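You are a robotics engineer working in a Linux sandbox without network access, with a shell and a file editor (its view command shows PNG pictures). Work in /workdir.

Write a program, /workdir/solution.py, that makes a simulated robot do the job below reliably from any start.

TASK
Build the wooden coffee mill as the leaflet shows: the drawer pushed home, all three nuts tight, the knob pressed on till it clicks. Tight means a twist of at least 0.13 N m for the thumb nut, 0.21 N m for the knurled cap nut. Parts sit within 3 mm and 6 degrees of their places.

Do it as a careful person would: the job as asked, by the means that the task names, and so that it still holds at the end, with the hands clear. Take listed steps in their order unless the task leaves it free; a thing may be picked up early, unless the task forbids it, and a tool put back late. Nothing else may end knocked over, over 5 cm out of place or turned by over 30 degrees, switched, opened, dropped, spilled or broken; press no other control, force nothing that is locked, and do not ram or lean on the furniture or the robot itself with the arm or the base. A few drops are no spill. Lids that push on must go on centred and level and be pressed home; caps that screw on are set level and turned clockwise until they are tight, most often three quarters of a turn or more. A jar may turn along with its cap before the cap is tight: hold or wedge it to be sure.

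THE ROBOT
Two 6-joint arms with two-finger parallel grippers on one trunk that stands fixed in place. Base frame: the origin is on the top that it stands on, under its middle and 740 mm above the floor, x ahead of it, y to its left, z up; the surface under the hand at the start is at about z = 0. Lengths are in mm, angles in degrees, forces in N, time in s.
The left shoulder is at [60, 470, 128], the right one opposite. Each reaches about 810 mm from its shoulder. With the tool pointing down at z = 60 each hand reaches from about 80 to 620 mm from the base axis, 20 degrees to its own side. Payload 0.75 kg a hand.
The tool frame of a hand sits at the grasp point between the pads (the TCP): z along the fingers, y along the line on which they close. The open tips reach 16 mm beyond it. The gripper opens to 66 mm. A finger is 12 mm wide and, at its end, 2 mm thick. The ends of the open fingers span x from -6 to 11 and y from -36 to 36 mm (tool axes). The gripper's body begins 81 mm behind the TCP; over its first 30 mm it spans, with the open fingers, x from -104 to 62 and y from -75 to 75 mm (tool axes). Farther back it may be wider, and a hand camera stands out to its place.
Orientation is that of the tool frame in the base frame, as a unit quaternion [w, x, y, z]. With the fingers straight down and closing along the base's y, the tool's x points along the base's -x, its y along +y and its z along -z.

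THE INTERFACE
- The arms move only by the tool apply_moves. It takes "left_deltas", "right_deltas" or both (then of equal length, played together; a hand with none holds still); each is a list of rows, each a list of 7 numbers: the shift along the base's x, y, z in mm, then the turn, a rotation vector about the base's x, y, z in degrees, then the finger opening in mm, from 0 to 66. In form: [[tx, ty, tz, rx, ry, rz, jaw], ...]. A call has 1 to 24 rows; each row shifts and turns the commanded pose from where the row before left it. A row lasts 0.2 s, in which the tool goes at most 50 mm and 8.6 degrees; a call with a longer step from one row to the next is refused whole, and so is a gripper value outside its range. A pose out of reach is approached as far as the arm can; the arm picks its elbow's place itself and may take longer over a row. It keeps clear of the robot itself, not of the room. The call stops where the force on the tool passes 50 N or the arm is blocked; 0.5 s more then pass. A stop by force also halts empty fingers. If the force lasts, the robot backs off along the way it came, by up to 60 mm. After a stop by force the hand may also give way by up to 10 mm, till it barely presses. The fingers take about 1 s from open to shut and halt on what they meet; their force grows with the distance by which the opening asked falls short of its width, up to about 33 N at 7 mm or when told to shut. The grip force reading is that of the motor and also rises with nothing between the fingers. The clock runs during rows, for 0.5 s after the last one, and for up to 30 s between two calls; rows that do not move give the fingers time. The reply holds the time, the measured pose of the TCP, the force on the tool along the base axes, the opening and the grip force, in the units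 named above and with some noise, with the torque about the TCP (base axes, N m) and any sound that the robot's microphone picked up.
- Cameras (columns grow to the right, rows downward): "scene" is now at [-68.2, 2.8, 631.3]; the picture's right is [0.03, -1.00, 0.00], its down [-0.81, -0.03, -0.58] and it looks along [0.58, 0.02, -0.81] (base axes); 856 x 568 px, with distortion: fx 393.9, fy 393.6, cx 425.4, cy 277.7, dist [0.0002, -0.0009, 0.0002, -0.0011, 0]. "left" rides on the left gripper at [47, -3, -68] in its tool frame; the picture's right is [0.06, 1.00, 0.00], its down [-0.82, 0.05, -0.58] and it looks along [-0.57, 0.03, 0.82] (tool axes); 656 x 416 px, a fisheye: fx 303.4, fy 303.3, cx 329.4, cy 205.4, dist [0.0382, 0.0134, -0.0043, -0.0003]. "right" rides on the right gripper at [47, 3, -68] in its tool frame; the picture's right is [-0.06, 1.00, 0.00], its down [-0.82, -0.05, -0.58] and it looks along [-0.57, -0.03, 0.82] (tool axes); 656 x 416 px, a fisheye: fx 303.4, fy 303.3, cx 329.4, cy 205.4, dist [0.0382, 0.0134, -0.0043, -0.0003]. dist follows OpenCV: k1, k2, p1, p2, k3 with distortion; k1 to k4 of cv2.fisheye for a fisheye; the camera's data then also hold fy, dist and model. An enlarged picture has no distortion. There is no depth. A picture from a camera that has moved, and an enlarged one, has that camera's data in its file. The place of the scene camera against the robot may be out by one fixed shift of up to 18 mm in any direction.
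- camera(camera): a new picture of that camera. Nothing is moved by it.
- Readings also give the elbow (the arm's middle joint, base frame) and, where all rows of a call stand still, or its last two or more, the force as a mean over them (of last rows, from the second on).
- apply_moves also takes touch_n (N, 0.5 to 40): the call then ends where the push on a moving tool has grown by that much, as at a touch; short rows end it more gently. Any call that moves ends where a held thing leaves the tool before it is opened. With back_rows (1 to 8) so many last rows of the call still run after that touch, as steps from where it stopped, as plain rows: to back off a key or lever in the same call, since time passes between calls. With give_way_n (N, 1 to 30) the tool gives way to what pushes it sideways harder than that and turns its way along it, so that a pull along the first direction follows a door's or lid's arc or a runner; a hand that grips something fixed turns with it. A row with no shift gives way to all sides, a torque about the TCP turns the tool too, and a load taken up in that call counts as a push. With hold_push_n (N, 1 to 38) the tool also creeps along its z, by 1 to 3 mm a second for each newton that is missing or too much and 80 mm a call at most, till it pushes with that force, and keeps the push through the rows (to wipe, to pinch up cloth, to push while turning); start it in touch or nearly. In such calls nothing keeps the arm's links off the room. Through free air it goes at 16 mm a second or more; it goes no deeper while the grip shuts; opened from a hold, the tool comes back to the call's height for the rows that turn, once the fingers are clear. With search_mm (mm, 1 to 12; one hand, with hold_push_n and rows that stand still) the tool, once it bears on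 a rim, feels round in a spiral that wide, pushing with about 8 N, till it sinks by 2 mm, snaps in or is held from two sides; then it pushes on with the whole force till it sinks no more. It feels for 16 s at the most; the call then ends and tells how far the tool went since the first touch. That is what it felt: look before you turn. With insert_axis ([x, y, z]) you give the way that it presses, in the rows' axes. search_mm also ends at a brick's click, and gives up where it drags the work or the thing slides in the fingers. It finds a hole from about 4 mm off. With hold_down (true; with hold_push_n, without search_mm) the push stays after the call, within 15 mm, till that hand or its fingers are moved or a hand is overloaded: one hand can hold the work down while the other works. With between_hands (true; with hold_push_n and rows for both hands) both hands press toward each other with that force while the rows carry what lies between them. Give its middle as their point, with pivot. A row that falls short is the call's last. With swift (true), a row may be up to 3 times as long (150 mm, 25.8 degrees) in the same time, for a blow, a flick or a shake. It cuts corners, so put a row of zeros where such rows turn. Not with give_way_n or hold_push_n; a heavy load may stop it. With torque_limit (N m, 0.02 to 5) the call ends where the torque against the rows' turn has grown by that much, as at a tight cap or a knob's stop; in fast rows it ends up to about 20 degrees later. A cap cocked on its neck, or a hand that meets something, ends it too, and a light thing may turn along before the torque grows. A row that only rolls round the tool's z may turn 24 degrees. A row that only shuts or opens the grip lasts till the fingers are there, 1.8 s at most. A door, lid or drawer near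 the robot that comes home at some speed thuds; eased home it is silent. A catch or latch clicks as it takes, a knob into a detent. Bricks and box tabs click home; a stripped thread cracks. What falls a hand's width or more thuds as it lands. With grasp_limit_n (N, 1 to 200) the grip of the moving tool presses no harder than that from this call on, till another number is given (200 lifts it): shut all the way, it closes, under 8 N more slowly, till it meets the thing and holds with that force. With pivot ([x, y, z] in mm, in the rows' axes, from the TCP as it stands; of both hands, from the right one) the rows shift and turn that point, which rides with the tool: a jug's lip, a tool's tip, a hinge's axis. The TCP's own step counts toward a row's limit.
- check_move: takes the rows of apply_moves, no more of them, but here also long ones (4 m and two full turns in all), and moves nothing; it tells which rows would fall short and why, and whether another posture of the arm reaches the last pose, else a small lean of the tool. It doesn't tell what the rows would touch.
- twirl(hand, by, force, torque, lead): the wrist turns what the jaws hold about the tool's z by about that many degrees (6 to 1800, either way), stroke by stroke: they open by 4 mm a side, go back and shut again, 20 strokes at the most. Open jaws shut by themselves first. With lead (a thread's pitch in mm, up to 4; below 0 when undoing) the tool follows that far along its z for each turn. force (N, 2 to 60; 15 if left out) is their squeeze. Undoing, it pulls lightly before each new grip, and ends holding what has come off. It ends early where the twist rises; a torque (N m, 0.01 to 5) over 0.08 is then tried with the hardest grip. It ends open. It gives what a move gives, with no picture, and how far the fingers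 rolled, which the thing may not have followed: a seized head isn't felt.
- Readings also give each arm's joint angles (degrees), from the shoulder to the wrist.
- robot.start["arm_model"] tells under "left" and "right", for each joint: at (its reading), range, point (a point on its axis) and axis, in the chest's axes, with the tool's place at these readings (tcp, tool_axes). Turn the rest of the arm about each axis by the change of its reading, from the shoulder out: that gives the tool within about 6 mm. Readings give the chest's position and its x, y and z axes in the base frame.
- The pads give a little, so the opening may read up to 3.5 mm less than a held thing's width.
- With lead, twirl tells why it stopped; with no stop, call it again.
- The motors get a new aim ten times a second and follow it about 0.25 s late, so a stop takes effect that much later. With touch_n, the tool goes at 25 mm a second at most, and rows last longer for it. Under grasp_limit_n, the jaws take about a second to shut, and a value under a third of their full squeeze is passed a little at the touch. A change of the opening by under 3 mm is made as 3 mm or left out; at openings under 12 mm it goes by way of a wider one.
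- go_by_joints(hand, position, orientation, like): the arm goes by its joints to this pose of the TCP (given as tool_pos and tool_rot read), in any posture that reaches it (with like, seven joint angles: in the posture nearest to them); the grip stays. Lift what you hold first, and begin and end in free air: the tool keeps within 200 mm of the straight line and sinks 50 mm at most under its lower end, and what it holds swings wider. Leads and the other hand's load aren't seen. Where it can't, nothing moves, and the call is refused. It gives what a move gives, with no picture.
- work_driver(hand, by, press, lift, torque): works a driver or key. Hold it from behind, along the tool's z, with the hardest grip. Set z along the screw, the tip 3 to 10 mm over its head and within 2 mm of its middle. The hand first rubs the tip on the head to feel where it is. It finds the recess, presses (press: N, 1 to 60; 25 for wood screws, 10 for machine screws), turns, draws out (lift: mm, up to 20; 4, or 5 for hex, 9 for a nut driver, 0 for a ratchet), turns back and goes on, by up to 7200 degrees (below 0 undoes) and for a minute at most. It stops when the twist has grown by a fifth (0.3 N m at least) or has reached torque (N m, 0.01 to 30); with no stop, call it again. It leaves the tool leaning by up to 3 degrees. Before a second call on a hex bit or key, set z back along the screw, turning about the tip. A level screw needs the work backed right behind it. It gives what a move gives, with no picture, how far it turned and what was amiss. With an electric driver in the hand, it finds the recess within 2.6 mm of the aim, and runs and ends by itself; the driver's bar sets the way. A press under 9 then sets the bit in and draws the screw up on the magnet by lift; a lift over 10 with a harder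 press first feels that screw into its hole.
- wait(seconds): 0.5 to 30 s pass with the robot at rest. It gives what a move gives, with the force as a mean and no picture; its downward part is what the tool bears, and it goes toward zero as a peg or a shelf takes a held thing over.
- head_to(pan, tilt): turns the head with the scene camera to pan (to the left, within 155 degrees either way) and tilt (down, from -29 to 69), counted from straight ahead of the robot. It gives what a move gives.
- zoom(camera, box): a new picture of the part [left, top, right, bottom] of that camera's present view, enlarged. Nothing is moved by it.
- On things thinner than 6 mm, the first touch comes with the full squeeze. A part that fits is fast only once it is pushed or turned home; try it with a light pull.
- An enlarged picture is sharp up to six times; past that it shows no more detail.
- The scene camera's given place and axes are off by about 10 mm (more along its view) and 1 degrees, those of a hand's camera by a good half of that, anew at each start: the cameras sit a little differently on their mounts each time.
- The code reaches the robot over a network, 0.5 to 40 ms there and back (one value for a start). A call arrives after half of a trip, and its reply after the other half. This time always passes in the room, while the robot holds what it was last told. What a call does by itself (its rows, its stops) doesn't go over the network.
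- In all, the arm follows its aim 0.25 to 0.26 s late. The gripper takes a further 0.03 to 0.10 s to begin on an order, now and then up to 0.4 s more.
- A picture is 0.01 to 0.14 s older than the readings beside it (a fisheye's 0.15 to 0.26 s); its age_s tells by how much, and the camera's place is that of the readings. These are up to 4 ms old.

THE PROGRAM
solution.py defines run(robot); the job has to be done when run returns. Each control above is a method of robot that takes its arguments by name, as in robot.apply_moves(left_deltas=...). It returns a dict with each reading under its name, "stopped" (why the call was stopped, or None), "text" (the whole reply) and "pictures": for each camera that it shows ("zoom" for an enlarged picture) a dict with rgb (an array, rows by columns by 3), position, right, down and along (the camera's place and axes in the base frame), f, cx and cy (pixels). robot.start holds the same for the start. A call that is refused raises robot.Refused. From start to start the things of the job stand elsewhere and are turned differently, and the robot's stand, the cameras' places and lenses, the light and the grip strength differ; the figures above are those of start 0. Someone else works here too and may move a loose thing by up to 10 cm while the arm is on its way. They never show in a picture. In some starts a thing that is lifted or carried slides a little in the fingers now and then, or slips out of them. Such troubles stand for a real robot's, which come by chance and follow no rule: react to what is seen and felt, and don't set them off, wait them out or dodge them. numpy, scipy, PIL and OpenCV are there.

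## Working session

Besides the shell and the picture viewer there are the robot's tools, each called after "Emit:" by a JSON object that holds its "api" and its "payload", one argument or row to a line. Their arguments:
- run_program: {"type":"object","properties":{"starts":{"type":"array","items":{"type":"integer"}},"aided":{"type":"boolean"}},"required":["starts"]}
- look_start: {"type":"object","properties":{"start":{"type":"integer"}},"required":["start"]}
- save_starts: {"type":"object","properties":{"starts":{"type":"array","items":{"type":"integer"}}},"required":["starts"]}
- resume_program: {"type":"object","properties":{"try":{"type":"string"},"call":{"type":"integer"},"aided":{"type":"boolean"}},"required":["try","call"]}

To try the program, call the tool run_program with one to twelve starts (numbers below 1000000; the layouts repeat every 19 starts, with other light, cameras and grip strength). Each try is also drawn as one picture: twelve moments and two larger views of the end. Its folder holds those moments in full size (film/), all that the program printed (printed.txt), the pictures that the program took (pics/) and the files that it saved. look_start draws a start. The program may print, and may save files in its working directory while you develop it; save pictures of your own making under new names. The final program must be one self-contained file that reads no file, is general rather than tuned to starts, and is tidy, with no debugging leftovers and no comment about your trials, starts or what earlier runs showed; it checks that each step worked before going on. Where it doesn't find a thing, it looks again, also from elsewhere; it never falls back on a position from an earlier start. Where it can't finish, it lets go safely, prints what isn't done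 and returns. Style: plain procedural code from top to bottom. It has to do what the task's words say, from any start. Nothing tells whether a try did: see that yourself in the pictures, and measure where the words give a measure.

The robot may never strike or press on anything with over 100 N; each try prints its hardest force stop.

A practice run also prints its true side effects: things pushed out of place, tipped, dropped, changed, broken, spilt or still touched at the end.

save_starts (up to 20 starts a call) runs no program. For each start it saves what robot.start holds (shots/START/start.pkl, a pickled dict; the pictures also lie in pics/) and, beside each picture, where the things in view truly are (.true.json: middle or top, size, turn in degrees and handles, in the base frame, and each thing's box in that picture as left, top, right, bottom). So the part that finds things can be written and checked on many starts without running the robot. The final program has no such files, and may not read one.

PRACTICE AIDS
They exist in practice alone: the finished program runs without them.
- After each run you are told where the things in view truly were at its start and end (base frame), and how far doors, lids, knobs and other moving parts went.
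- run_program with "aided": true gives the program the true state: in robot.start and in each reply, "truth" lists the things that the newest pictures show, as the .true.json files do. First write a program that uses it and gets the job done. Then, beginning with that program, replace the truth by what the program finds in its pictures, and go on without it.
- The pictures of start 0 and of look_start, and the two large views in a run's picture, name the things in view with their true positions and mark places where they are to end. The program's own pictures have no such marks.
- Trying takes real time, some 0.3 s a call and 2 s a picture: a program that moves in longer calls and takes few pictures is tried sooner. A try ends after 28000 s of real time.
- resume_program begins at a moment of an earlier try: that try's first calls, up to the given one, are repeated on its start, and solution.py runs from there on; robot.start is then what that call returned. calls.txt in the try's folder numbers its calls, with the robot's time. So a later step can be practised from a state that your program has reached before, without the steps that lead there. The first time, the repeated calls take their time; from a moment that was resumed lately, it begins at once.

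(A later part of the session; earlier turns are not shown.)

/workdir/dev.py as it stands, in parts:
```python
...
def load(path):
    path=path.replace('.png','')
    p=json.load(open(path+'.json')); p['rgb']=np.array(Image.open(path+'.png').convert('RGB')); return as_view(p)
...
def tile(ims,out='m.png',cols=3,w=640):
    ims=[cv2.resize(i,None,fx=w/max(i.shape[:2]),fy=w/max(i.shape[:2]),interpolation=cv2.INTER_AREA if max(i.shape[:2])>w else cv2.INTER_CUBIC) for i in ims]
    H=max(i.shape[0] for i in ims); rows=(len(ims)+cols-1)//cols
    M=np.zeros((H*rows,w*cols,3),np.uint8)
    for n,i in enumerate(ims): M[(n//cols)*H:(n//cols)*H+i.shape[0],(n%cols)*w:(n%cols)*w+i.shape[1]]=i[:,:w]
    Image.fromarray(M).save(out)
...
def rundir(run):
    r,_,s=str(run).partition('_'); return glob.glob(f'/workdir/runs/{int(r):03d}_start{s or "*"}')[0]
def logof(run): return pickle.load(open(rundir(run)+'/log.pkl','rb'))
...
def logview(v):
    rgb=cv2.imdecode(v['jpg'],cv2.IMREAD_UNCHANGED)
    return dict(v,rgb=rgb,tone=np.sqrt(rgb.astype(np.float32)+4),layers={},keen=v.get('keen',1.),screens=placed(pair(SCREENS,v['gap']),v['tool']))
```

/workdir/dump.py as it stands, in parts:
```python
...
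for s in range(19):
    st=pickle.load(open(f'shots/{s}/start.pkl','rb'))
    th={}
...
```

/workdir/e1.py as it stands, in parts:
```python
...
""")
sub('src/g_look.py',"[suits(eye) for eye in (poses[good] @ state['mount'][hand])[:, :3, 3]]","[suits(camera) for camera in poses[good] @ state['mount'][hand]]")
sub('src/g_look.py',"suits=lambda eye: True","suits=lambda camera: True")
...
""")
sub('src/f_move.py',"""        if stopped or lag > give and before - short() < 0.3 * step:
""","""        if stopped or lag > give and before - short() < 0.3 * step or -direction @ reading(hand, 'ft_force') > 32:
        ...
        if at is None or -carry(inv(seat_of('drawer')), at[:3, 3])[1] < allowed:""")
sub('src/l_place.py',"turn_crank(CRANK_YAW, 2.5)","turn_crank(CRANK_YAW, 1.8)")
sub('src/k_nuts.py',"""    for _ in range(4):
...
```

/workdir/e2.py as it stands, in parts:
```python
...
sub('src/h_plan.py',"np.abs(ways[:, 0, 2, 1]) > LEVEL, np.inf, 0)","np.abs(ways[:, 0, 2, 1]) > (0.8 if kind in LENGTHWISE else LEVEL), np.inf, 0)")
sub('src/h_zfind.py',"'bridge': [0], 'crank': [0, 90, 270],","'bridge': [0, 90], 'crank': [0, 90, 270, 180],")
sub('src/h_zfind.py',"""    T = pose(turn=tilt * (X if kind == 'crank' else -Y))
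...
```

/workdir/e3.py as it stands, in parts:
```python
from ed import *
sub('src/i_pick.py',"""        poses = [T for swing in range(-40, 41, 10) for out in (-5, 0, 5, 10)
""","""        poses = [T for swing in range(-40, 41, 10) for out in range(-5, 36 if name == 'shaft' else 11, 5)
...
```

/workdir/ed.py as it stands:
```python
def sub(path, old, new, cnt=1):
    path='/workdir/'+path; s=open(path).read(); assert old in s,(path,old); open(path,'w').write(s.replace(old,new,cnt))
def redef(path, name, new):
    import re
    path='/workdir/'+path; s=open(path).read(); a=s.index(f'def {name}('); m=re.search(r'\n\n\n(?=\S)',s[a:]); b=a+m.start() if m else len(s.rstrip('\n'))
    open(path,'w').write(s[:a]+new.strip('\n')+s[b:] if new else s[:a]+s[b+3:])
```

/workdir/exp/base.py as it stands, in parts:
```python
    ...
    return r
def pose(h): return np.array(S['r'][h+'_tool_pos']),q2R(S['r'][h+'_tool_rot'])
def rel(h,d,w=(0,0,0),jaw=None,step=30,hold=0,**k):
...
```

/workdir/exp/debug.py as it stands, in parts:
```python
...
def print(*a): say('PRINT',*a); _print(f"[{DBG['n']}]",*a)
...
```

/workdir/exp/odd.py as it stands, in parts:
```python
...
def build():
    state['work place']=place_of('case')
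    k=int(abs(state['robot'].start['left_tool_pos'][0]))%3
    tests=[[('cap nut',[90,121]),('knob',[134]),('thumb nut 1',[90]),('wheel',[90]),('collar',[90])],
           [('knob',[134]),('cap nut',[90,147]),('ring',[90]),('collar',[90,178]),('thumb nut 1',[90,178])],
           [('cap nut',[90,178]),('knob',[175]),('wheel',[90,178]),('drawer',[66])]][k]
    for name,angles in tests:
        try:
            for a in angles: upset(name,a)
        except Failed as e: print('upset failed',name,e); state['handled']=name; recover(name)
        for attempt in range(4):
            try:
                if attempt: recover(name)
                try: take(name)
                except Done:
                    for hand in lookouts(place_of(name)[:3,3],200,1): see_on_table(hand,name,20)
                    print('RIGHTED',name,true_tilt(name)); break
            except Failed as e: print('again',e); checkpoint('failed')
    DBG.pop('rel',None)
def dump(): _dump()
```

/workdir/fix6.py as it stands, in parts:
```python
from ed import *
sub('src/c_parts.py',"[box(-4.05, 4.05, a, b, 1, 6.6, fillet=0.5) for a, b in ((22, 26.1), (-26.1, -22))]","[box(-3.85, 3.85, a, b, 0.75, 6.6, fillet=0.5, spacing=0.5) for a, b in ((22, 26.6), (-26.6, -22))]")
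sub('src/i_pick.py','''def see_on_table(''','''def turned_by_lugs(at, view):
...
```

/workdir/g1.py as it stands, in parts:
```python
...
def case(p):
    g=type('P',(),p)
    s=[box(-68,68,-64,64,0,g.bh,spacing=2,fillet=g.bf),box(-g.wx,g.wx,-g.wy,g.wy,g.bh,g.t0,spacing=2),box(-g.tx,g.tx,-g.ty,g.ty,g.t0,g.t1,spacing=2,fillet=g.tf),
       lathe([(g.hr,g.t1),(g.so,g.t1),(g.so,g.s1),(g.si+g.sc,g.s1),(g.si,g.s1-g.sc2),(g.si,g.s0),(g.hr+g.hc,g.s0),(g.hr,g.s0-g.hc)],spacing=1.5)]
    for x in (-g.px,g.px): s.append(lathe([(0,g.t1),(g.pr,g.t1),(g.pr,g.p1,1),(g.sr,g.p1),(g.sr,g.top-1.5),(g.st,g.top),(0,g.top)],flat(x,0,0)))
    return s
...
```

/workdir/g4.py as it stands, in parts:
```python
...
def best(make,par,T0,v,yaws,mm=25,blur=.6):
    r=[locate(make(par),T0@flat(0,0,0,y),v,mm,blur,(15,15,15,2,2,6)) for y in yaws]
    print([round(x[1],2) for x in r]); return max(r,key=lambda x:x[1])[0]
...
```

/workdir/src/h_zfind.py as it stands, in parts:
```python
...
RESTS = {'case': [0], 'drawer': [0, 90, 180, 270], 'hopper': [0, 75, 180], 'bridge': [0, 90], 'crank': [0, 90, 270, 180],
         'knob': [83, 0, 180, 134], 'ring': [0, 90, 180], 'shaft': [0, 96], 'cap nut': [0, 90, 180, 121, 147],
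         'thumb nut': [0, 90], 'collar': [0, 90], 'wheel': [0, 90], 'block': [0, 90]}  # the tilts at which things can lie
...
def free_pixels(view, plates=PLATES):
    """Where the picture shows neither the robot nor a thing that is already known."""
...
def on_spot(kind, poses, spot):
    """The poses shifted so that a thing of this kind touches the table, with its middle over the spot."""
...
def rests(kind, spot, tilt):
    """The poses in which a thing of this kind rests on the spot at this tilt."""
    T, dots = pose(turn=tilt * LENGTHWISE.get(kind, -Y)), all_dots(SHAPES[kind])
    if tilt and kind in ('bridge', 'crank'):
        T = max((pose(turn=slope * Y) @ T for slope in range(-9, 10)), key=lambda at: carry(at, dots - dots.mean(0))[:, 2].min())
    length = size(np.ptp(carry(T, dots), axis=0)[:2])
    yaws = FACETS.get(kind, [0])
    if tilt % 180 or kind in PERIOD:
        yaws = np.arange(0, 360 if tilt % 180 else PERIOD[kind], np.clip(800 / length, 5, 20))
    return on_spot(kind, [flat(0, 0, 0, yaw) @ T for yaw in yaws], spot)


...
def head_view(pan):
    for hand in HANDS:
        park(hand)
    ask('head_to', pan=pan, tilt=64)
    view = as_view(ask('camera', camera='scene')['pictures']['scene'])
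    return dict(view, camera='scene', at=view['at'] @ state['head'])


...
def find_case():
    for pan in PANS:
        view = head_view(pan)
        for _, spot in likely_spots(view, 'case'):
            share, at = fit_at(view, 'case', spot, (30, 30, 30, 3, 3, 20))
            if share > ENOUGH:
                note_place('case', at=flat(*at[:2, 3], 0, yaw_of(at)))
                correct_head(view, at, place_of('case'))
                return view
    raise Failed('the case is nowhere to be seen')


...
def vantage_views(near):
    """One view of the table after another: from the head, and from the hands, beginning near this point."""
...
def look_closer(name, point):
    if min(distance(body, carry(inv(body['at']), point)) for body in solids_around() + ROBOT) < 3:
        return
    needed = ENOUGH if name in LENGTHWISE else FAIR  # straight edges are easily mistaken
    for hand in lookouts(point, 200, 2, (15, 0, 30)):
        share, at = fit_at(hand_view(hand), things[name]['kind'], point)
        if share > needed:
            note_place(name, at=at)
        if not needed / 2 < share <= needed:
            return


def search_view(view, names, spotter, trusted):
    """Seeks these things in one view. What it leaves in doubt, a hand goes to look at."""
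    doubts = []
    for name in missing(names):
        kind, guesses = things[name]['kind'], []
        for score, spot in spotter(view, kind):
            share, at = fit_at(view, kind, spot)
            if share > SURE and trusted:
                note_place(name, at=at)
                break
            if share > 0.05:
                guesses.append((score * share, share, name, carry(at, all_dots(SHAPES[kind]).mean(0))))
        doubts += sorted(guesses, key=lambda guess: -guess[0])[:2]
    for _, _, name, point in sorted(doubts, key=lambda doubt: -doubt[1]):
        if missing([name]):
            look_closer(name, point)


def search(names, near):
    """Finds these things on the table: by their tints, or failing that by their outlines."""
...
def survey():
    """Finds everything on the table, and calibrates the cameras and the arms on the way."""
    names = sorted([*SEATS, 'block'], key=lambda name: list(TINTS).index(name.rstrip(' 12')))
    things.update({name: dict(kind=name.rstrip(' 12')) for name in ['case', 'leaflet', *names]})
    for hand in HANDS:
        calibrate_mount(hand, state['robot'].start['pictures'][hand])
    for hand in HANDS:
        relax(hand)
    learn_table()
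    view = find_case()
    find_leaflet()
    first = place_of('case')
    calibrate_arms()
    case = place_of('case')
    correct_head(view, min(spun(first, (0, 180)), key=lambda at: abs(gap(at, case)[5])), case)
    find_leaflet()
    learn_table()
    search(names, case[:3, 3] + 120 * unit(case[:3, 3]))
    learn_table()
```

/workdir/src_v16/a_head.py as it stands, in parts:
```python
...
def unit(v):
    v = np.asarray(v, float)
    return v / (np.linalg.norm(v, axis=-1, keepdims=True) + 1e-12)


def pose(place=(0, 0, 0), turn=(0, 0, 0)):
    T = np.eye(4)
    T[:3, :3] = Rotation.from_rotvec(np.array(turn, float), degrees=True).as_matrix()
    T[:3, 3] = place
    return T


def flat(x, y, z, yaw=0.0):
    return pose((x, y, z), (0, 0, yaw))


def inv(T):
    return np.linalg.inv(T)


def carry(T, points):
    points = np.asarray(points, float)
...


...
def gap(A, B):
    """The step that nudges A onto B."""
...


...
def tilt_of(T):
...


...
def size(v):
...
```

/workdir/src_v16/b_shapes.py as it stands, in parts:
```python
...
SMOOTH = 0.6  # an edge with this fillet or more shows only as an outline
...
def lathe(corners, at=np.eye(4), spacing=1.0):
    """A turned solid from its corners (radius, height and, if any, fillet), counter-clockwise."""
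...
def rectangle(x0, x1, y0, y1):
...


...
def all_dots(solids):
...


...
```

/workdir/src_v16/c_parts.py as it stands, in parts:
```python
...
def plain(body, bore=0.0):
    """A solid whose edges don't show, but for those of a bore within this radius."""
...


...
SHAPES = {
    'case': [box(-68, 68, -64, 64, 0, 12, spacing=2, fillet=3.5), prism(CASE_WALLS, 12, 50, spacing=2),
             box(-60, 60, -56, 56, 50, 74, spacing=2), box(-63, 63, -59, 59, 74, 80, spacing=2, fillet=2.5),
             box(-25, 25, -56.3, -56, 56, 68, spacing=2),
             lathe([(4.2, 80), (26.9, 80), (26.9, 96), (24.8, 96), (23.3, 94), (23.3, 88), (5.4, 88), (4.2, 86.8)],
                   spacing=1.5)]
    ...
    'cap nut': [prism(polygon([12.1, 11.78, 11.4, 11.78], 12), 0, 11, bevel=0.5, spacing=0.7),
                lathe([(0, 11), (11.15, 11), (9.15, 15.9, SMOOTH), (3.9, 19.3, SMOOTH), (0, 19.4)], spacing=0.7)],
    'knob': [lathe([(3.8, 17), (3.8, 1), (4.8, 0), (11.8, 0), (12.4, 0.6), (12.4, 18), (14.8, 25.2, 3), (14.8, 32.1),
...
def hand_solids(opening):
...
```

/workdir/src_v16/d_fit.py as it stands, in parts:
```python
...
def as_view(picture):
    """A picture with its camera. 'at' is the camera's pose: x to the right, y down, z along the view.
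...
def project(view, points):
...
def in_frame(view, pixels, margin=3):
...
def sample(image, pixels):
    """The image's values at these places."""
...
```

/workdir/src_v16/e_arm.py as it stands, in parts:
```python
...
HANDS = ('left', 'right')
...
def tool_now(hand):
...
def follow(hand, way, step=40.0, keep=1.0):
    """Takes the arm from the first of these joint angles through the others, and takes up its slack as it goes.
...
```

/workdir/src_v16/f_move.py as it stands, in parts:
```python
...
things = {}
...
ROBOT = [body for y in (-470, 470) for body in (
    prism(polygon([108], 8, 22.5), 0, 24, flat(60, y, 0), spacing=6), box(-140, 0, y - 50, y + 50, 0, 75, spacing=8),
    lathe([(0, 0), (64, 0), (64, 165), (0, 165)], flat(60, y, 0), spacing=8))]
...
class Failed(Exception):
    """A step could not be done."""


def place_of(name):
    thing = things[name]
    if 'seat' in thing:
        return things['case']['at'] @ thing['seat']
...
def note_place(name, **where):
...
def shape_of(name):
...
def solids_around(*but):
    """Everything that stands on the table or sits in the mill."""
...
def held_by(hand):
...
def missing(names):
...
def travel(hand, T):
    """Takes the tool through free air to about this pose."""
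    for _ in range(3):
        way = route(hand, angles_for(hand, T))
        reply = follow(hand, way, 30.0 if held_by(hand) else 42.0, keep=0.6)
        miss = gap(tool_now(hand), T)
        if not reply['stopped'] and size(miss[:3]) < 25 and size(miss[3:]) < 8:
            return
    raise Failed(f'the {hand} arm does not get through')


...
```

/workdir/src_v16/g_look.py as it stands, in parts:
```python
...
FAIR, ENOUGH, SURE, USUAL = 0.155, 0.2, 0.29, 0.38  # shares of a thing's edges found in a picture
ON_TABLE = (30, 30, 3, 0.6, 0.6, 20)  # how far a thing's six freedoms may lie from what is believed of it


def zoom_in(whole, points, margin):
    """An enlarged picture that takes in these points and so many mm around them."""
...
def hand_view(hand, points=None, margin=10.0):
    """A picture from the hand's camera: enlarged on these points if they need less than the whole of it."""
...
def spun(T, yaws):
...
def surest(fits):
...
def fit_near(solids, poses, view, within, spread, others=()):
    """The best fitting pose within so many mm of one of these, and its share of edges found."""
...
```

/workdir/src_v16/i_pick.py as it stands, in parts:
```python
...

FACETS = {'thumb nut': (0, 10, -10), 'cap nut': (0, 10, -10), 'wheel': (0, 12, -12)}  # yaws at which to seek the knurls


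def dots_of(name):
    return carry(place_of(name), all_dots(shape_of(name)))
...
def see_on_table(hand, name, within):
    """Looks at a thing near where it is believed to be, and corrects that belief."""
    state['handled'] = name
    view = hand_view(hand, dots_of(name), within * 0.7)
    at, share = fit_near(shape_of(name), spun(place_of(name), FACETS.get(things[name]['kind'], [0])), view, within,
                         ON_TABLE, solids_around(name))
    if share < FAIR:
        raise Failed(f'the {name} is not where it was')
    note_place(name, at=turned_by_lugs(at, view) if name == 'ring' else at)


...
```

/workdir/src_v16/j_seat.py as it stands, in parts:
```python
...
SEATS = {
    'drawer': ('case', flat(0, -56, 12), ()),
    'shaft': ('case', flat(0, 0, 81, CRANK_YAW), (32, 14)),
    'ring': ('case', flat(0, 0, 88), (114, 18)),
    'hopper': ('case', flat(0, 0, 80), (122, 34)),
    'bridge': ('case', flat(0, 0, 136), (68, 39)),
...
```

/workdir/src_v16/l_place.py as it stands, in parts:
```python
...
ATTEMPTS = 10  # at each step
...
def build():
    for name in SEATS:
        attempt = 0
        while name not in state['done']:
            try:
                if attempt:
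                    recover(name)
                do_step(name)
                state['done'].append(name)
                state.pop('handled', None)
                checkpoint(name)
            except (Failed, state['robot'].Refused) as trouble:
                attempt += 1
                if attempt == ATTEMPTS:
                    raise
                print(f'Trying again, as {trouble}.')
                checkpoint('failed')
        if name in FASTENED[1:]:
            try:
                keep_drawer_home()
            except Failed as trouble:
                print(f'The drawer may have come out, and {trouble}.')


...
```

View /workdir/m.png

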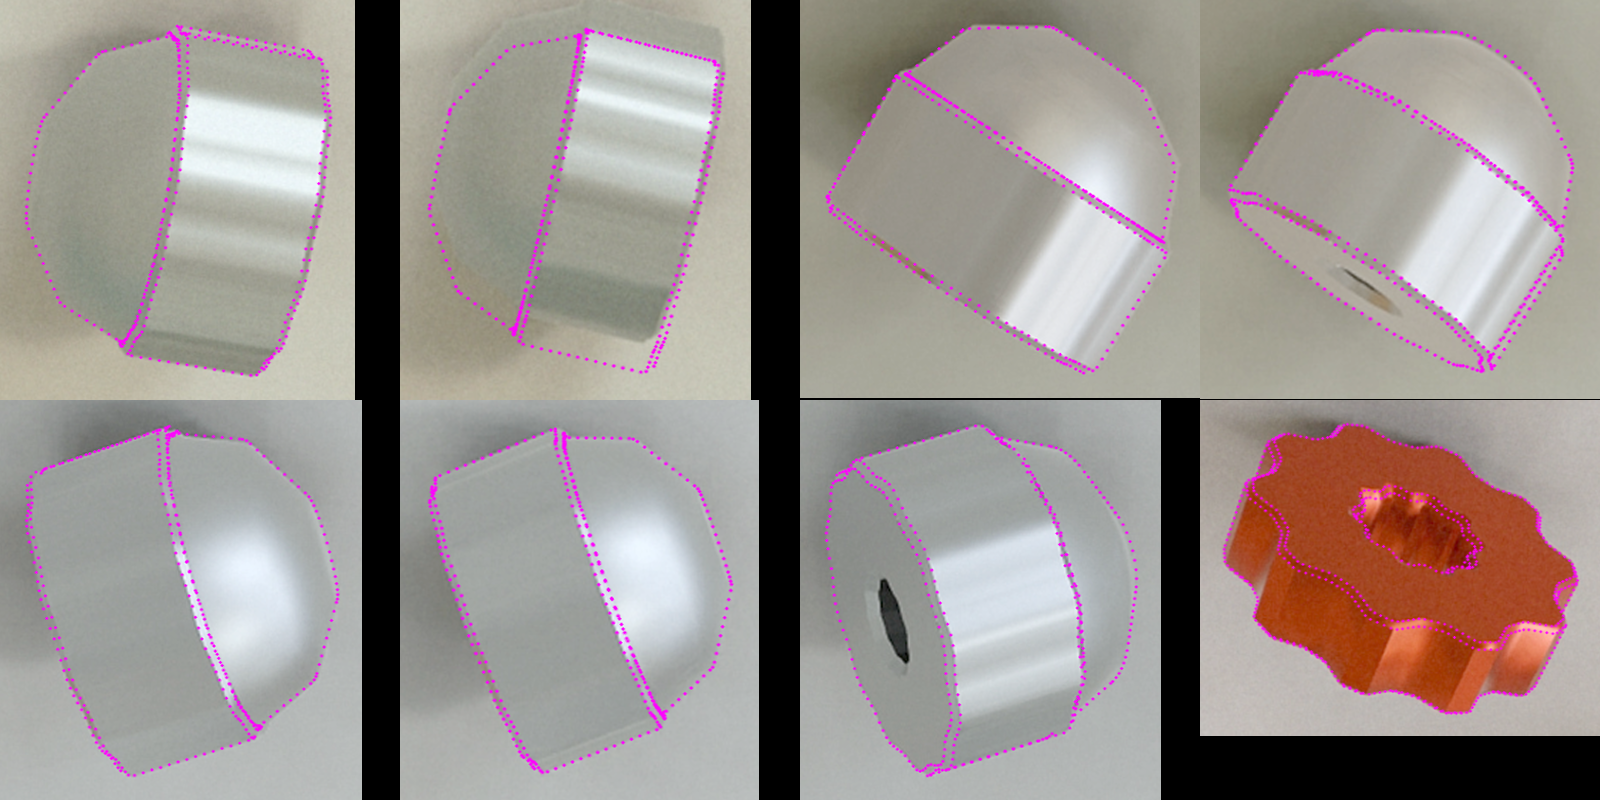

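```bash
cd /workdir && python3 - <<'P'
from ed import *
sub('src/c_parts.py',"""(3.9, 19.3, SMOOTH), (0, 19.4)], spacing=0.7)],""","""(3.9, 19.3, SMOOTH), (0, 19.4)], spacing=0.7),
                plain(lathe([(3.3, 0), (5, 0), (5, 8), (3.3, 8)], spacing=0.25), 4)],""")
P
sed -n '/^def plain/,/^def /p' src/*.py | head -8
cat > mk2.py <<'P'
exec(open('dev.py').read())
D=[]
for s in (63,66,71,73,74,75,76,77,78,79,80):
    run=f'41_{s}'; L=logof(run); txt=open(rundir(run)+'/log.txt').read()
    import re
    for m in re.finditer(r'\[(\d+)\] FIT_AT (left|right) ([a-z ]+) \[.*?\] (\d\.\d\d)',txt):
        if float(m[4])>0.155 and int(m[1])<200 and m[3] in('cap nut','ring','wheel','knob','thumb nut'):
            v=next(v for v in L['views'] if v['n']==int(m[1])); k=m[3]; f=max(v['fits'],key=lambda f:f[2])
            D.append(dict(v,run=run,kind=k,tilt=RESTS[k][0],spot=carry(f[1],all_dots(SHAPES[k]).mean(0))*[1,1,0]+[3,-3,0],keen=L['state']['keen'][m[2]]))
    del L
pickle.dump(D,open('up.pkl','wb')); print(len(D))
P
python3 mk2.py
cat > t.py <<'P'
exec(open('dev.py').read())
RESTS['cap nut']=[0,90,180,114,148]
D=pickle.load(open('odd.pkl','rb'))+pickle.load(open('up.pkl','rb'))
LOOSE=(30,30,3,3,3,20)
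def fit_rest(V,k,spot,tilt):
    length=np.ptp(all_dots(SHAPES[k]),axis=0).max(); within=8+.3*length
    if not tilt%180: return fit_near(SHAPES[k],rests(k,spot,tilt),V,within,ON_TABLE)
    P=on_spot(k,[flat(0,0,0,y)@pose(turn=-tilt*Y) for y in range(0,360,10)],spot)
    at,s=surest(fit_near(SHAPES[k],p,V,within,LOOSE) for p in np.array_split(P,4))
    return fit_near(SHAPES[k],spun(at,FACETS.get(k,[0])),V,3,LOOSE)
for i,d in list(enumerate(D))[int(sys.argv[1])::2]:
    if d['hand']=='scene' or size(d['at'][:3,3]-d['spot'])<140 or size(d['at'][:3,3]-d['spot'])>400: continue
    V=logview(d); k=d['kind']; t=time.time(); F=[fit_rest(V,k,d['spot'],a) for a in RESTS[k]]
    true=np.argmin([abs(a-(114 if d['tilt'] is None else d['tilt'])) for a in RESTS[k]]); o=max((j for j in range(len(F)) if j!=true),key=lambda j:F[j][1])
    print(i,k,RESTS[k][true],f'{F[true][1]:.2f}@{tilt_of(F[true][0]):.0f} vs {RESTS[k][o]} {F[o][1]:.2f}@{tilt_of(F[o][0]):.0f}','!'*int(F[o][1]>.85*F[true][1]),round(time.time()-t),flush=True)
P
(python3 t.py 0 > a.txt & python3 t.py 1 > b.txt; wait); cat a.txt b.txt | sort -n | paste - - | expand -t 50
```

```text
def plain(body, bore=0.0):
    """A solid whose edges don't show, but for those of a bore within this radius."""
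    return dict(body, edges=body['edges'][np.hypot(*body['edges'][:, :2].T) < bore], plain=True)


POSTS = (-50, 50)
CRANK_ARM = 80.0
KNOB_HEIGHT = 38.2
13
1 cap nut 90 0.24@87 vs 114 0.14@116  6           2 cap nut 90 0.23@94 vs 114 0.10@114  6
3 cap nut 90 0.34@89 vs 148 0.19@149  7           4 cap nut 90 0.33@90 vs 114 0.15@114  6
6 cap nut 90 0.19@90 vs 114 0.10@114  6           10 cap nut 90 0.28@90 vs 114 0.14@114  7
11 cap nut 90 0.24@90 vs 148 0.09@148  7          14 cap nut 114 0.31@115 vs 148 0.11@147  6
15 cap nut 114 0.28@114 vs 90 0.14@88  6          16 cap nut 114 0.30@114 vs 90 0.11@91  6
17 cap nut 114 0.39@113 vs 148 0.23@146  7        20 cap nut 114 0.30@114 vs 148 0.15@151  7
22 cap nut 90 0.32@90 vs 148 0.10@150  7          23 cap nut 90 0.38@89 vs 148 0.19@149  7
24 cap nut 90 0.27@88 vs 114 0.11@111  6          25 cap nut 90 0.38@89 vs 114 0.15@111  7
27 cap nut 90 0.21@88 vs 148 0.06@148  6          30 cap nut 148 0.28@149 vs 90 0.12@89  6
31 cap nut 148 0.34@148 vs 114 0.19@113  6        32 cap nut 148 0.27@149 vs 90 0.14@92  7
35 cap nut 114 0.28@113 vs 90 0.22@85  6          36 cap nut 114 0.23@114 vs 90 0.14@90  6
37 cap nut 114 0.31@114 vs 90 0.15@95  6          39 cap nut 114 0.30@114 vs 90 0.13@90  6
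40 cap nut 114 0.35@114 vs 90 0.18@89  6          42 knob 134 0.46@135 vs 83 0.14@81  4
43 knob 134 0.43@135 vs 83 0.17@80  3             44 knob 134 0.38@134 vs 83 0.10@84  3
45 knob 134 0.45@135 vs 0 0.14@0  3               46 knob 134 0.47@135 vs 83 0.11@83  3
48 knob 134 0.46@135 vs 83 0.13@82  3             49 knob 134 0.44@135 vs 83 0.19@80  3
50 knob 134 0.40@135 vs 83 0.10@80  3             51 knob 134 0.46@135 vs 83 0.17@81  4
52 knob 134 0.46@135 vs 83 0.15@81  3             54 thumb nut 90 0.47@90 vs 0 0.05@0  2
56 wheel 90 0.37@90 vs 0 0.06@0  2                57 wheel 90 0.31@90 vs 0 0.04@0  3
58 wheel 90 0.38@90 vs 0 0.04@0  3                61 wheel 90 0.39@89 vs 0 0.04@0  3
62 cap nut 90 0.22@87 vs 114 0.07@114  7          63 cap nut 90 0.29@90 vs 114 0.16@110  6
64 cap nut 90 0.20@90 vs 114 0.08@111  7          67 cap nut 180 0.26@180 vs 0 0.22@0 ! 6
68 cap nut 180 0.22@180 vs 0 0.21@0 ! 6           70 thumb nut 90 0.47@90 vs 0 0.07@0  1
71 thumb nut 90 0.45@92 vs 0 0.06@0  2            73 cap nut 90 0.28@89 vs 148 0.08@144  7
74 cap nut 90 0.25@91 vs 114 0.14@110  6          75 cap nut 90 0.23@89 vs 148 0.05@148  7
76 cap nut 90 0.22@91 vs 148 0.06@148  6          77 cap nut 90 0.22@90 vs 148 0.06@148  6
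79 cap nut 0 0.25@0 vs 180 0.20@180  6            80 knob 83 0.39@82 vs 134 0.10@131  3
81 cap nut 0 0.29@0 vs 180 0.16@180  6            82 cap nut 0 0.28@0 vs 90 0.09@92  6
83 cap nut 0 0.32@0 vs 180 0.21@180  6            84 cap nut 0 0.28@0 vs 180 0.21@180  6
85 cap nut 0 0.38@0 vs 180 0.27@180  6            86 ring 0 0.40@1 vs 180 0.24@180  3
87 cap nut 0 0.27@0 vs 180 0.16@180  6            88 cap nut 0 0.31@0 vs 180 0.22@180  7
89 wheel 0 0.33@0 vs 90 0.07@90  2                90 cap nut 0 0.28@0 vs 180 0.13@180  7
91 cap nut 0 0.28@0 vs 180 0.20@180  7            
```

```bash
cd /workdir && python3 - <<'P'
from ed import *
sub('src/g_look.py',"ON_TABLE = (30, 30, 3, 0.6, 0.6, 20)  # how far a thing's six freedoms may lie from what is believed of it",
"""ON_TABLE = (30, 30, 3, 0.6, 0.6, 20)  # how far a thing's six freedoms may lie from what is believed of it
ON_KNURLS = (30, 30, 3, 3, 3, 20)
FACETS = {'thumb nut': (0, 10, -10), 'cap nut': (0, 10, -10), 'wheel': (0, 12, -12)}  # yaws at which to seek the knurls""")
sub('src/i_pick.py',"""FACETS = {'thumb nut': (0, 10, -10), 'cap nut': (0, 10, -10), 'wheel': (0, 12, -12)}  # yaws at which to seek the knurls


""","")
sub('src/i_pick.py',"""    view = hand_view(hand, dots_of(name), within * 0.7)
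    at, share = fit_near(shape_of(name), spun(place_of(name), FACETS.get(things[name]['kind'], [0])), view, within,
                         ON_TABLE, solids_around(name))
""","""    view, kind = hand_view(hand, dots_of(name), within * 0.7), things[name]['kind']
    spread = ON_KNURLS if on_knurls(kind, place_of(name)) else ON_TABLE
    at, share = fit_near(SHAPES[kind], spun(place_of(name), FACETS.get(kind, [0])), view, within, spread, solids_around(name))
""")
sub('src/h_zfind.py',"[83, 0, 180, 134]","[83, 0, 180, 135]")
sub('src/h_zfind.py',"[0, 90, 180, 121, 147]","[0, 90, 180, 114, 148]")
sub('src/h_zfind.py',"np.clip(800 / length, 5, 20))","np.clip(800 / length, 5, 10 if kind in FACETS else 20))")
redef('src/h_zfind.py','fit_at','''def on_knurls(kind, at):
    return kind in FACETS and 20 < tilt_of(at) < 160


def fit_at(view, kind, spot, spread=ON_TABLE):
    """Enlarges the view on a spot and fits a thing of this kind there, in the ways that it can lie.

    Returns how sure the best fit is, its pose, and how sure the next best is.
    """
    dots, free, others = all_dots(SHAPES[kind]), free_pixels(view, []).astype(np.float32), solids_around() + ROBOT
    within, fits = 8 + 0.3 * np.ptp(dots, axis=0).max(), []
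    ways = [rests(kind, spot, tilt) for tilt in RESTS[kind]]
    close = zoom_in(view, carry(np.concatenate(ways), dots[::10]).reshape(-1, 3), within + 5)
    for poses in ways:
        if on_knurls(kind, poses[0]):
            at = surest(fit_near(SHAPES[kind], some, close, within, ON_KNURLS, others) for some in np.split(poses, 4))[0]
            at, share = fit_near(SHAPES[kind], spun(at, FACETS[kind]), close, 3, ON_KNURLS, others)
        else:
            at, share = fit_near(SHAPES[kind], poses, close, within, spread, others)
        pixels = project(view, carry(at, dots))
        unknown = min(1.0, (sample(free, pixels) * in_frame(view, pixels)).mean() / 0.7)
        fits.append((share * unknown * (0.75 if fits else 1), at))
        if fits[-1][0] > SURE:
            break
    fits.sort(key=lambda fit: -fit[0])
    return *fits[0], fits[1][0] if len(fits) > 1 else 0.0
''')
sub('src/h_zfind.py',"share, at = fit_at(view, 'case'","share, at, _ = fit_at(view, 'case'")
sub('src/h_zfind.py',"share, at = fit_at(view, kind, spot)","share, at, _ = fit_at(view, kind, spot)")
sub('src/h_zfind.py',"""        share, at = fit_at(hand_view(hand), things[name]['kind'], point)
        if share > needed:
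            note_place(name, at=at)
        if not needed / 2 < share <= needed:
            return""","""        share, at, rival = fit_at(hand_view(hand), things[name]['kind'], point)
        if share > needed:
            note_place(name, at=at)
        if share < needed / 2 or share > max(needed, 1.45 * rival):
            return""")
redef('src/h_zfind.py','search','''def search(names, near, untouched=False):
    """Finds these things on the table: by their tints, or failing that by their outlines.

    How a thing lies after a mishap shows only from close by.
    """
    for spotter in (likely_spots, outlined_spots):
        for number, view in enumerate(vantage_views(near)):
            search_view(view, names, spotter, untouched and number == 0 or view['camera'] in HANDS)
            if not missing(names) or number > 1 and not missing(SEATS):
                return
    raise Lost(f'the {missing(names)[0]} is nowhere to be seen')
''')
sub('src/h_zfind.py',"search(names, case[:3, 3] + 120 * unit(case[:3, 3]))","search(names, case[:3, 3] + 120 * unit(case[:3, 3]), untouched=True)")
sub('src/f_move.py','''    """A step could not be done."""
''','''    """A step could not be done."""


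class Lost(Failed):
    """The whole table has been searched for a thing in vain."""
''')
sub('src/l_place.py',"""                attempt += 1
                if attempt == ATTEMPTS:""","""                attempt += 4 if isinstance(trouble, Lost) else 1
                if attempt >= ATTEMPTS:""")
sub('src/f_move.py',"""        reply = follow(hand, way, 30.0 if held_by(hand) else 42.0, keep=0.6)
        miss = gap(tool_now(hand), T)
        if not reply['stopped'] and size(miss[:3]) < 25 and size(miss[3:]) < 8:""","""        if follow(hand, way, 30.0 if held_by(hand) else 42.0, keep=0.6)['stopped']:
            break
        miss = gap(tool_now(hand), T)
        if size(miss[:3]) < 25 and size(miss[3:]) < 8:""")
P
grep -h "STOPPED" runs/03[5-8]_*/log.txt runs/04[01]_*/log.txt | sed 's/^\[[0-9]*\] //; s/[0-9.]\+/N/g' | cut -c1-130 | sort | uniq -c | sort -rn | head; for f in runs/03[0-8]_*/log.txt runs/04[01]_*/log.txt; do grep -B8 "PRINT.*slipped" $f | grep "move\|PRINT.*slipped\|=====" | tail -n +1 | grep -B1 "PRINT" | sed 's/cmd.*at/at/; s/F \[.*//' | paste - - - | sed "s|^|$(basename $(dirname $f)) |"; done | cut -c1-170 | head -40; grep -n "PALM\|^def hand_solids" -A3 src/c_parts.py | head -30
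```

```text
    107 STOPPED apply_moves stopped in row N (left hand): the torque grew by the amount asked; the commanded pose is now the measured one
     67 STOPPED apply_moves stopped in row N (right hand): the torque grew by the amount asked; the commanded pose is now the measured one
     11 STOPPED apply_moves stopped in row N (right hand): the held thing left the tool; the commanded pose is now the measured one
      5 STOPPED apply_moves stopped in row N (left hand): the held thing left the tool; the commanded pose is now the measured one
      2 STOPPED apply_moves stopped in row N (right hand): the arm was blocked (forearm on the robot's body); the commanded pose is now th
      1 STOPPED go_by_joints stopped (right hand): the arm was blocked (forearm on the robot's body); the commanded pose is now the measur
      1 STOPPED apply_moves stopped in row N (left hand): the force on the tool passed its limit at N N (the readings are from after the s
      1 STOPPED apply_moves stopped in row N (left hand): the arm was blocked (hand on the other arm); the commanded pose is now the measu
032_start11 [343] STOPPED apply_moves stopped in row 15 (left hand): the held thing left the tool; the commanded pose is now the measured one	[344] PRINT Trying again, as
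032_start11 [457] STOPPED apply_moves stopped in row 7 (left hand): the held thing left the tool; the commanded pose is now the measured one	[458] PRINT Trying again, as 
032_start3 [101] STOPPED apply_moves stopped in row 8 (left hand): the held thing left the tool; the commanded pose is now the measured one	[102] PRINT Trying again, as t
032_start4 [741] STOPPED apply_moves stopped in row 5 (left hand): the held thing left the tool; the commanded pose is now the measured one	[742] PRINT Trying again, as t
032_start5 [87] STOPPED apply_moves stopped in row 16 (left hand): the held thing left the tool; the commanded pose is now the measured one	[88] PRINT Trying again, as th
032_start7 [121] STOPPED apply_moves stopped in row 5 (right hand): the held thing left the tool; the commanded pose is now the measured one	[122] PRINT Trying again, as 
032_start7 [278] STOPPED apply_moves stopped in row 5 (left hand): the held thing left the tool; the commanded pose is now the measured one	[279] PRINT Trying again, as t
032_start9 [138] STOPPED apply_moves stopped in row 5 (left hand): the held thing left the tool; the commanded pose is now the measured one	[139] PRINT Trying again, as t
032_start9 [326] STOPPED apply_moves stopped in row 9 (left hand): the held thing left the tool; the commanded pose is now the measured one	[327] PRINT Trying again, as t
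034_start15 [134] STOPPED apply_moves stopped in row 5 (right hand): the held thing left the tool; the commanded pose is now the measured one	[136] PRINT Trying again, as
034_start15 [171] STOPPED apply_moves stopped in row 4 (right hand): the held thing left the tool; the commanded pose is now the measured one	[173] PRINT Trying again, as
034_start9 [93] STOPPED apply_moves stopped in row 7 (left hand): the held thing left the tool; the commanded pose is now the measured one	[95] PRINT Trying again, as the
035_start22 [84] STOPPED apply_moves stopped in row 5 (right hand): the held thing left the tool; the commanded pose is now the measured one	[86] PRINT Trying again, as t
035_start31 [247] STOPPED apply_moves stopped in row 4 (left hand): the held thing left the tool; the commanded pose is now the measured one	[249] PRINT Trying again, as 
036_start46 [568] STOPPED apply_moves stopped in row 5 (left hand): the held thing left the tool; the commanded pose is now the measured one	[570] PRINT Trying again, as 
037_start41 [160] STOPPED apply_moves stopped in row 4 (left hand): the held thing left the tool; the commanded pose is now the measured one	[162] PRINT Trying again, as 
037_start44 [191] STOPPED apply_moves stopped in row 6 (right hand): the held thing left the tool; the commanded pose is now the measured one	[193] PRINT Trying again, as
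037_start47 [747] STOPPED apply_moves stopped in row 4 (left hand): the held thing left the tool; the commanded pose is now the measured one	[749] PRINT Trying again, as 
037_start48 [347] STOPPED apply_moves stopped in row 5 (right hand): the held thing left the tool; the commanded pose is now the measured one	[349] PRINT Trying again, as
037_start48 [370] STOPPED apply_moves stopped in row 7 (right hand): the held thing left the tool; the commanded pose is now the measured one	[372] PRINT Trying again, as
040_start62 [705] STOPPED apply_moves stopped in row 5 (right hand): the held thing left the tool; the commanded pose is now the measured one	[707] PRINT Trying again, as
040_start67 [352] STOPPED apply_moves stopped in row 5 (right hand): the held thing left the tool; the commanded pose is now the measured one	[354] PRINT Trying again, as
041_start70 [124] STOPPED apply_moves stopped in row 5 (right hand): the held thing left the tool; the commanded pose is now the measured one	[126] PRINT Trying again, as
041_start70 [371] STOPPED apply_moves stopped in row 5 (right hand): the held thing left the tool; the commanded pose is now the measured one	[373] PRINT Trying again, as
041_start78 [646] STOPPED apply_moves stopped in row 5 (left hand): the held thing left the tool; the commanded pose is now the measured one	[648] PRINT Trying again, as 
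041_start79 [183] STOPPED apply_moves stopped in row 4 (right hand): the held thing left the tool; the commanded pose is now the measured one	[185] PRINT Trying again, as
89:PALM = [box(-36, 36, -78, 78, -135, -81, spacing=8), box(-108, -36, -30, 30, -165, -81, spacing=10),
90-        box(34, 66, -18, 18, -110, -56, spacing=6), lathe([(0, -245), (48, -245), (48, -135), (0, -135)], spacing=15)]
91-FOREARM = [lathe([(0, z), (34, z), (34, z + 35), (34, z + 70), (0, z + 70)], spacing=12) for z in (-90, -160, -230)]
92-
--
98:def hand_solids(opening):
99:    return pair(FINGERS, opening) + PALM
```

```bash
cd /workdir && cat > t.py <<'P'
exec(open('dev.py').read())
ims=[]
G=np.stack(np.meshgrid(np.arange(950,-950,-5.),np.arange(950,-150,-5.)),-1); G=np.dstack([G[...,1],G[...,0],0*G[...,0]])
for s in range(1007,1026):
    st=pickle.load(open(f'shots/{s}/start.pkl','rb')); v=as_view(st['pictures']['scene'])
    px=project(v,G); im=(sample(v['rgb'].astype(np.float32),px)*in_frame(v,px)[...,None]).clip(0,255).astype(np.uint8).copy()
    f=lambda x,y:(int((950-y)/5),int((950-x)/5))
    for y in(-470,470): cv2.rectangle(im,f(254,y-78),f(428,y+78),(255,0,0),1)
    cv2.putText(im,str(s%19),(5,15),0,.5,(255,255,0),1); ims.append(im)
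tile(ims,cols=4,w=380)
P
python3 t.py
```

```text
(no output)
```

View /workdir/m.png

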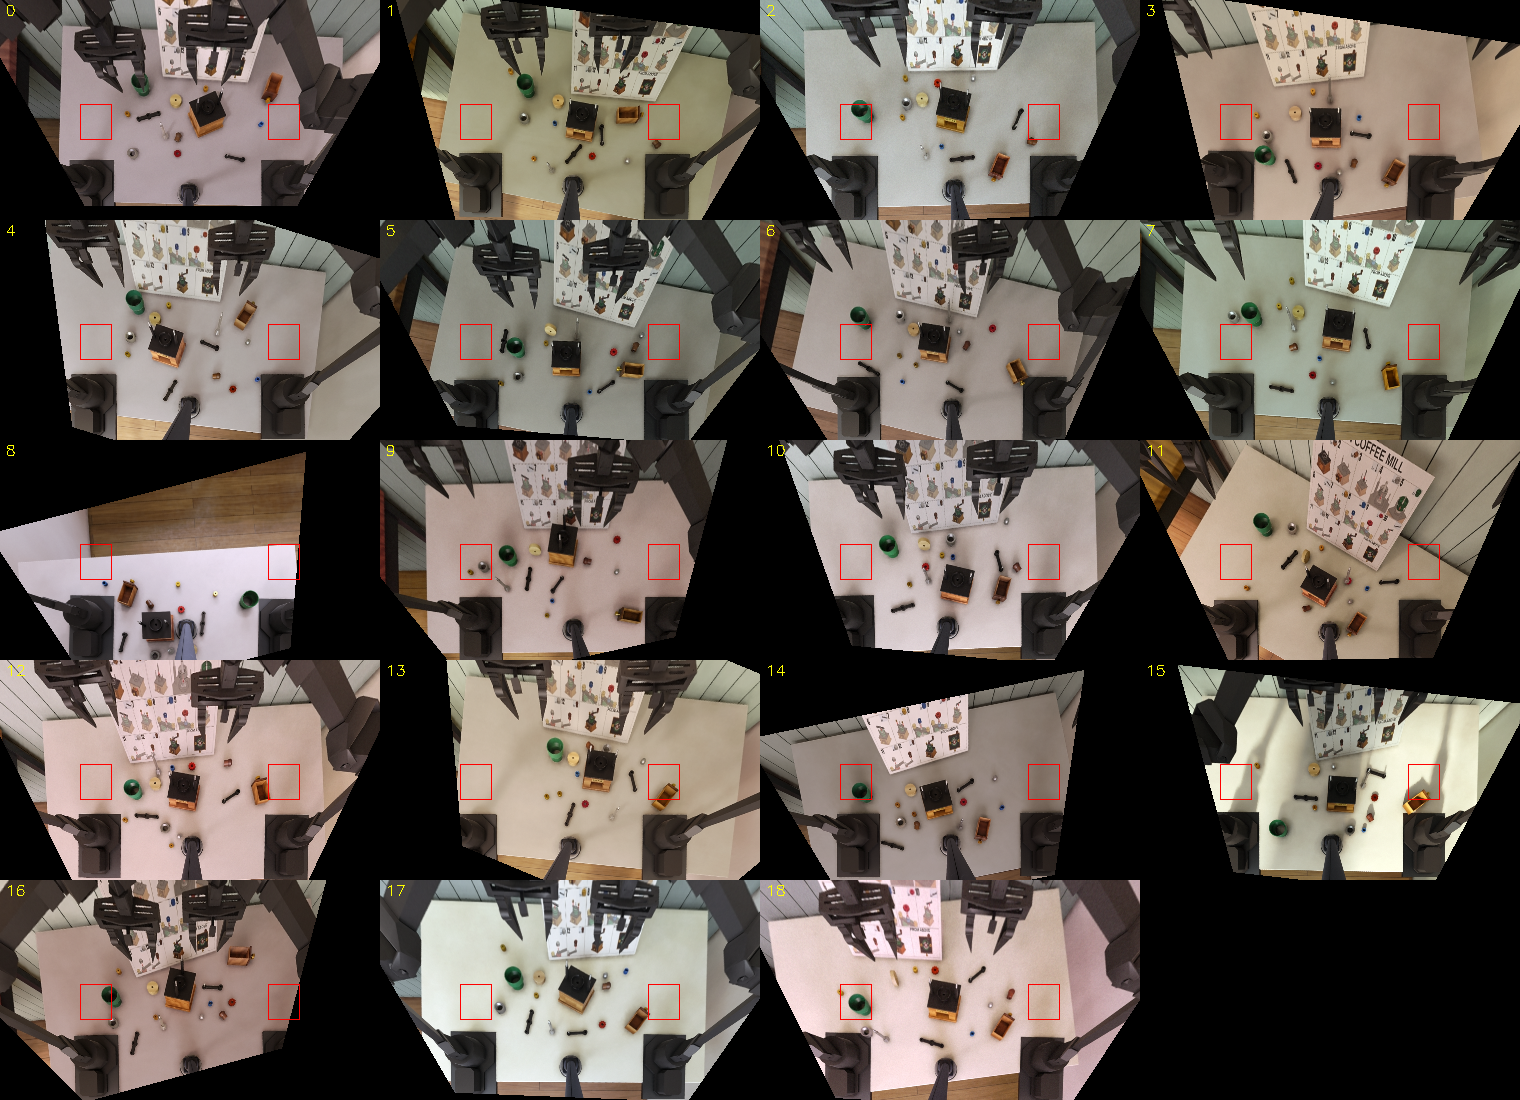

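```bash
cd /workdir && grep -n "'leaflet'" -A2 src/c_parts.py; ls -d runs/0[34]*_start{11,30,49,68} 2>/dev/null; cat > t.py <<'P'
exec(open('dev.py').read())
d=all_dots(SHAPES['leaflet']); print(d.min(0),d.max(0))
H=all_dots(hand_solids(66))
def T_of(r,h):
    T=np.eye(4); q=r[h+'_tool_rot']; T[:3,:3]=Rotation.from_quat([*q[1:],q[0]]).as_matrix(); T[:3,3]=r[h+'_tool_pos']; return T
L=logof('45_1'); F=inv(L['things']['leaflet']['at'])
for n,c,k,r in L['calls']:
    if r['stopped'] and n<600: p=carry(F@T_of(r,'right'),H); print(n,p[p[:,1].argmax()].round(),end=' ')
print(); del L
ims=[]; seen=set()
G=np.stack(np.meshgrid(np.arange(-900,900,2.5),np.arange(330,-120,-2.5),0.),-1)[:,:,0]
for f in sorted(glob.glob('runs/04[01]_*/log.pkl')+glob.glob('runs/03[5-7]_*/log.pkl'))[::-1]:
    s=int(f.split('start')[1].split('/')[0])
    if s%19 in seen: continue
    seen.add(s%19); L=pickle.load(open(f,'rb')); A=L['things']['leaflet']['at']; F=inv(A); best=(-999,)
    for n,c,k,r in L['calls']:
        for h in HANDS:
            if h+'_tool_pos' in r:
                p=carry(F@T_of(r,h),H); best=max(best,(round(p[:,1].max()),round(p[p[:,1].argmax(),0]),n,h))
    print(s%19,best,end='; '); del L
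    st=pickle.load(open(f'shots/{1007+s%19}/start.pkl','rb')); v=as_view(st['pictures']['scene'])
    px=project(v,carry(A,G.reshape(-1,3)).reshape(G.shape)); im=(sample(v['rgb'].astype(np.float32),px)*in_frame(v,px)[...,None]).clip(0,255).astype(np.uint8).copy()
    for y in(0,100,200): cv2.line(im,(0,int((330-y)/2.5)),(720,int((330-y)/2.5)),(255,0,0),1)
    cv2.circle(im,(int((best[1]+900)/2.5),int((330-best[0])/2.5)),4,(0,255,0),-1)
    cv2.putText(im,str(s%19),(5,15),0,.5,(255,255,0),1); ims.append(im)
tile(ims,cols=3,w=560)
P
python3 t.py
```

```text
54:    'leaflet': [box(-222, 222, -10, 312, -5, 0, at=pose(turn=(63, 0, 0)), spacing=4)],
55-}
56-
runs/032_start11
runs/034_start11
runs/036_start30
runs/037_start49
runs/040_start68
[-222.     -4.54  -11.18] [222.   146.1  277.99]
402 [350. 266. 283.] 405 [350. 267. 283.] 408 [350. 268. 283.] 456 [341. 259. 312.] 459 [341. 260. 310.] 462 [341. 261. 309.] 573 [339. 258. 313.] 576 [339. 259. 314.] 579 [339. 259. 316.] 585 [426. 262. 235.] 588 [426. 262. 235.] 591 [426. 261. 235.] 
4 (27, 313, 118, 'right'); 3 (100, -241, 20, 'left'); 2 (55, -338, 210, 'left'); 1 (162, -563, 354, 'left'); 0 (53, 342, 35, 'right'); 18 (88, 589, 894, 'right'); 17 (129, -444, 360, 'left'); 16 (179, -282, 390, 'left'); 14 (103, -250, 264, 'left'); 13 (35, 162, 288, 'right'); 9 (119, -280, 22, 'left'); 6 (71, 252, 888, 'right'); 15 (134, -777, 112, 'left'); 12 (105, 344, 34, 'right'); 11 (201, 385, 27, 'right'); 10 (91, 254, 700, 'right'); 5 (127, 120, 37, 'right'); 7 (127, 264, 35, 'right'); 
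```

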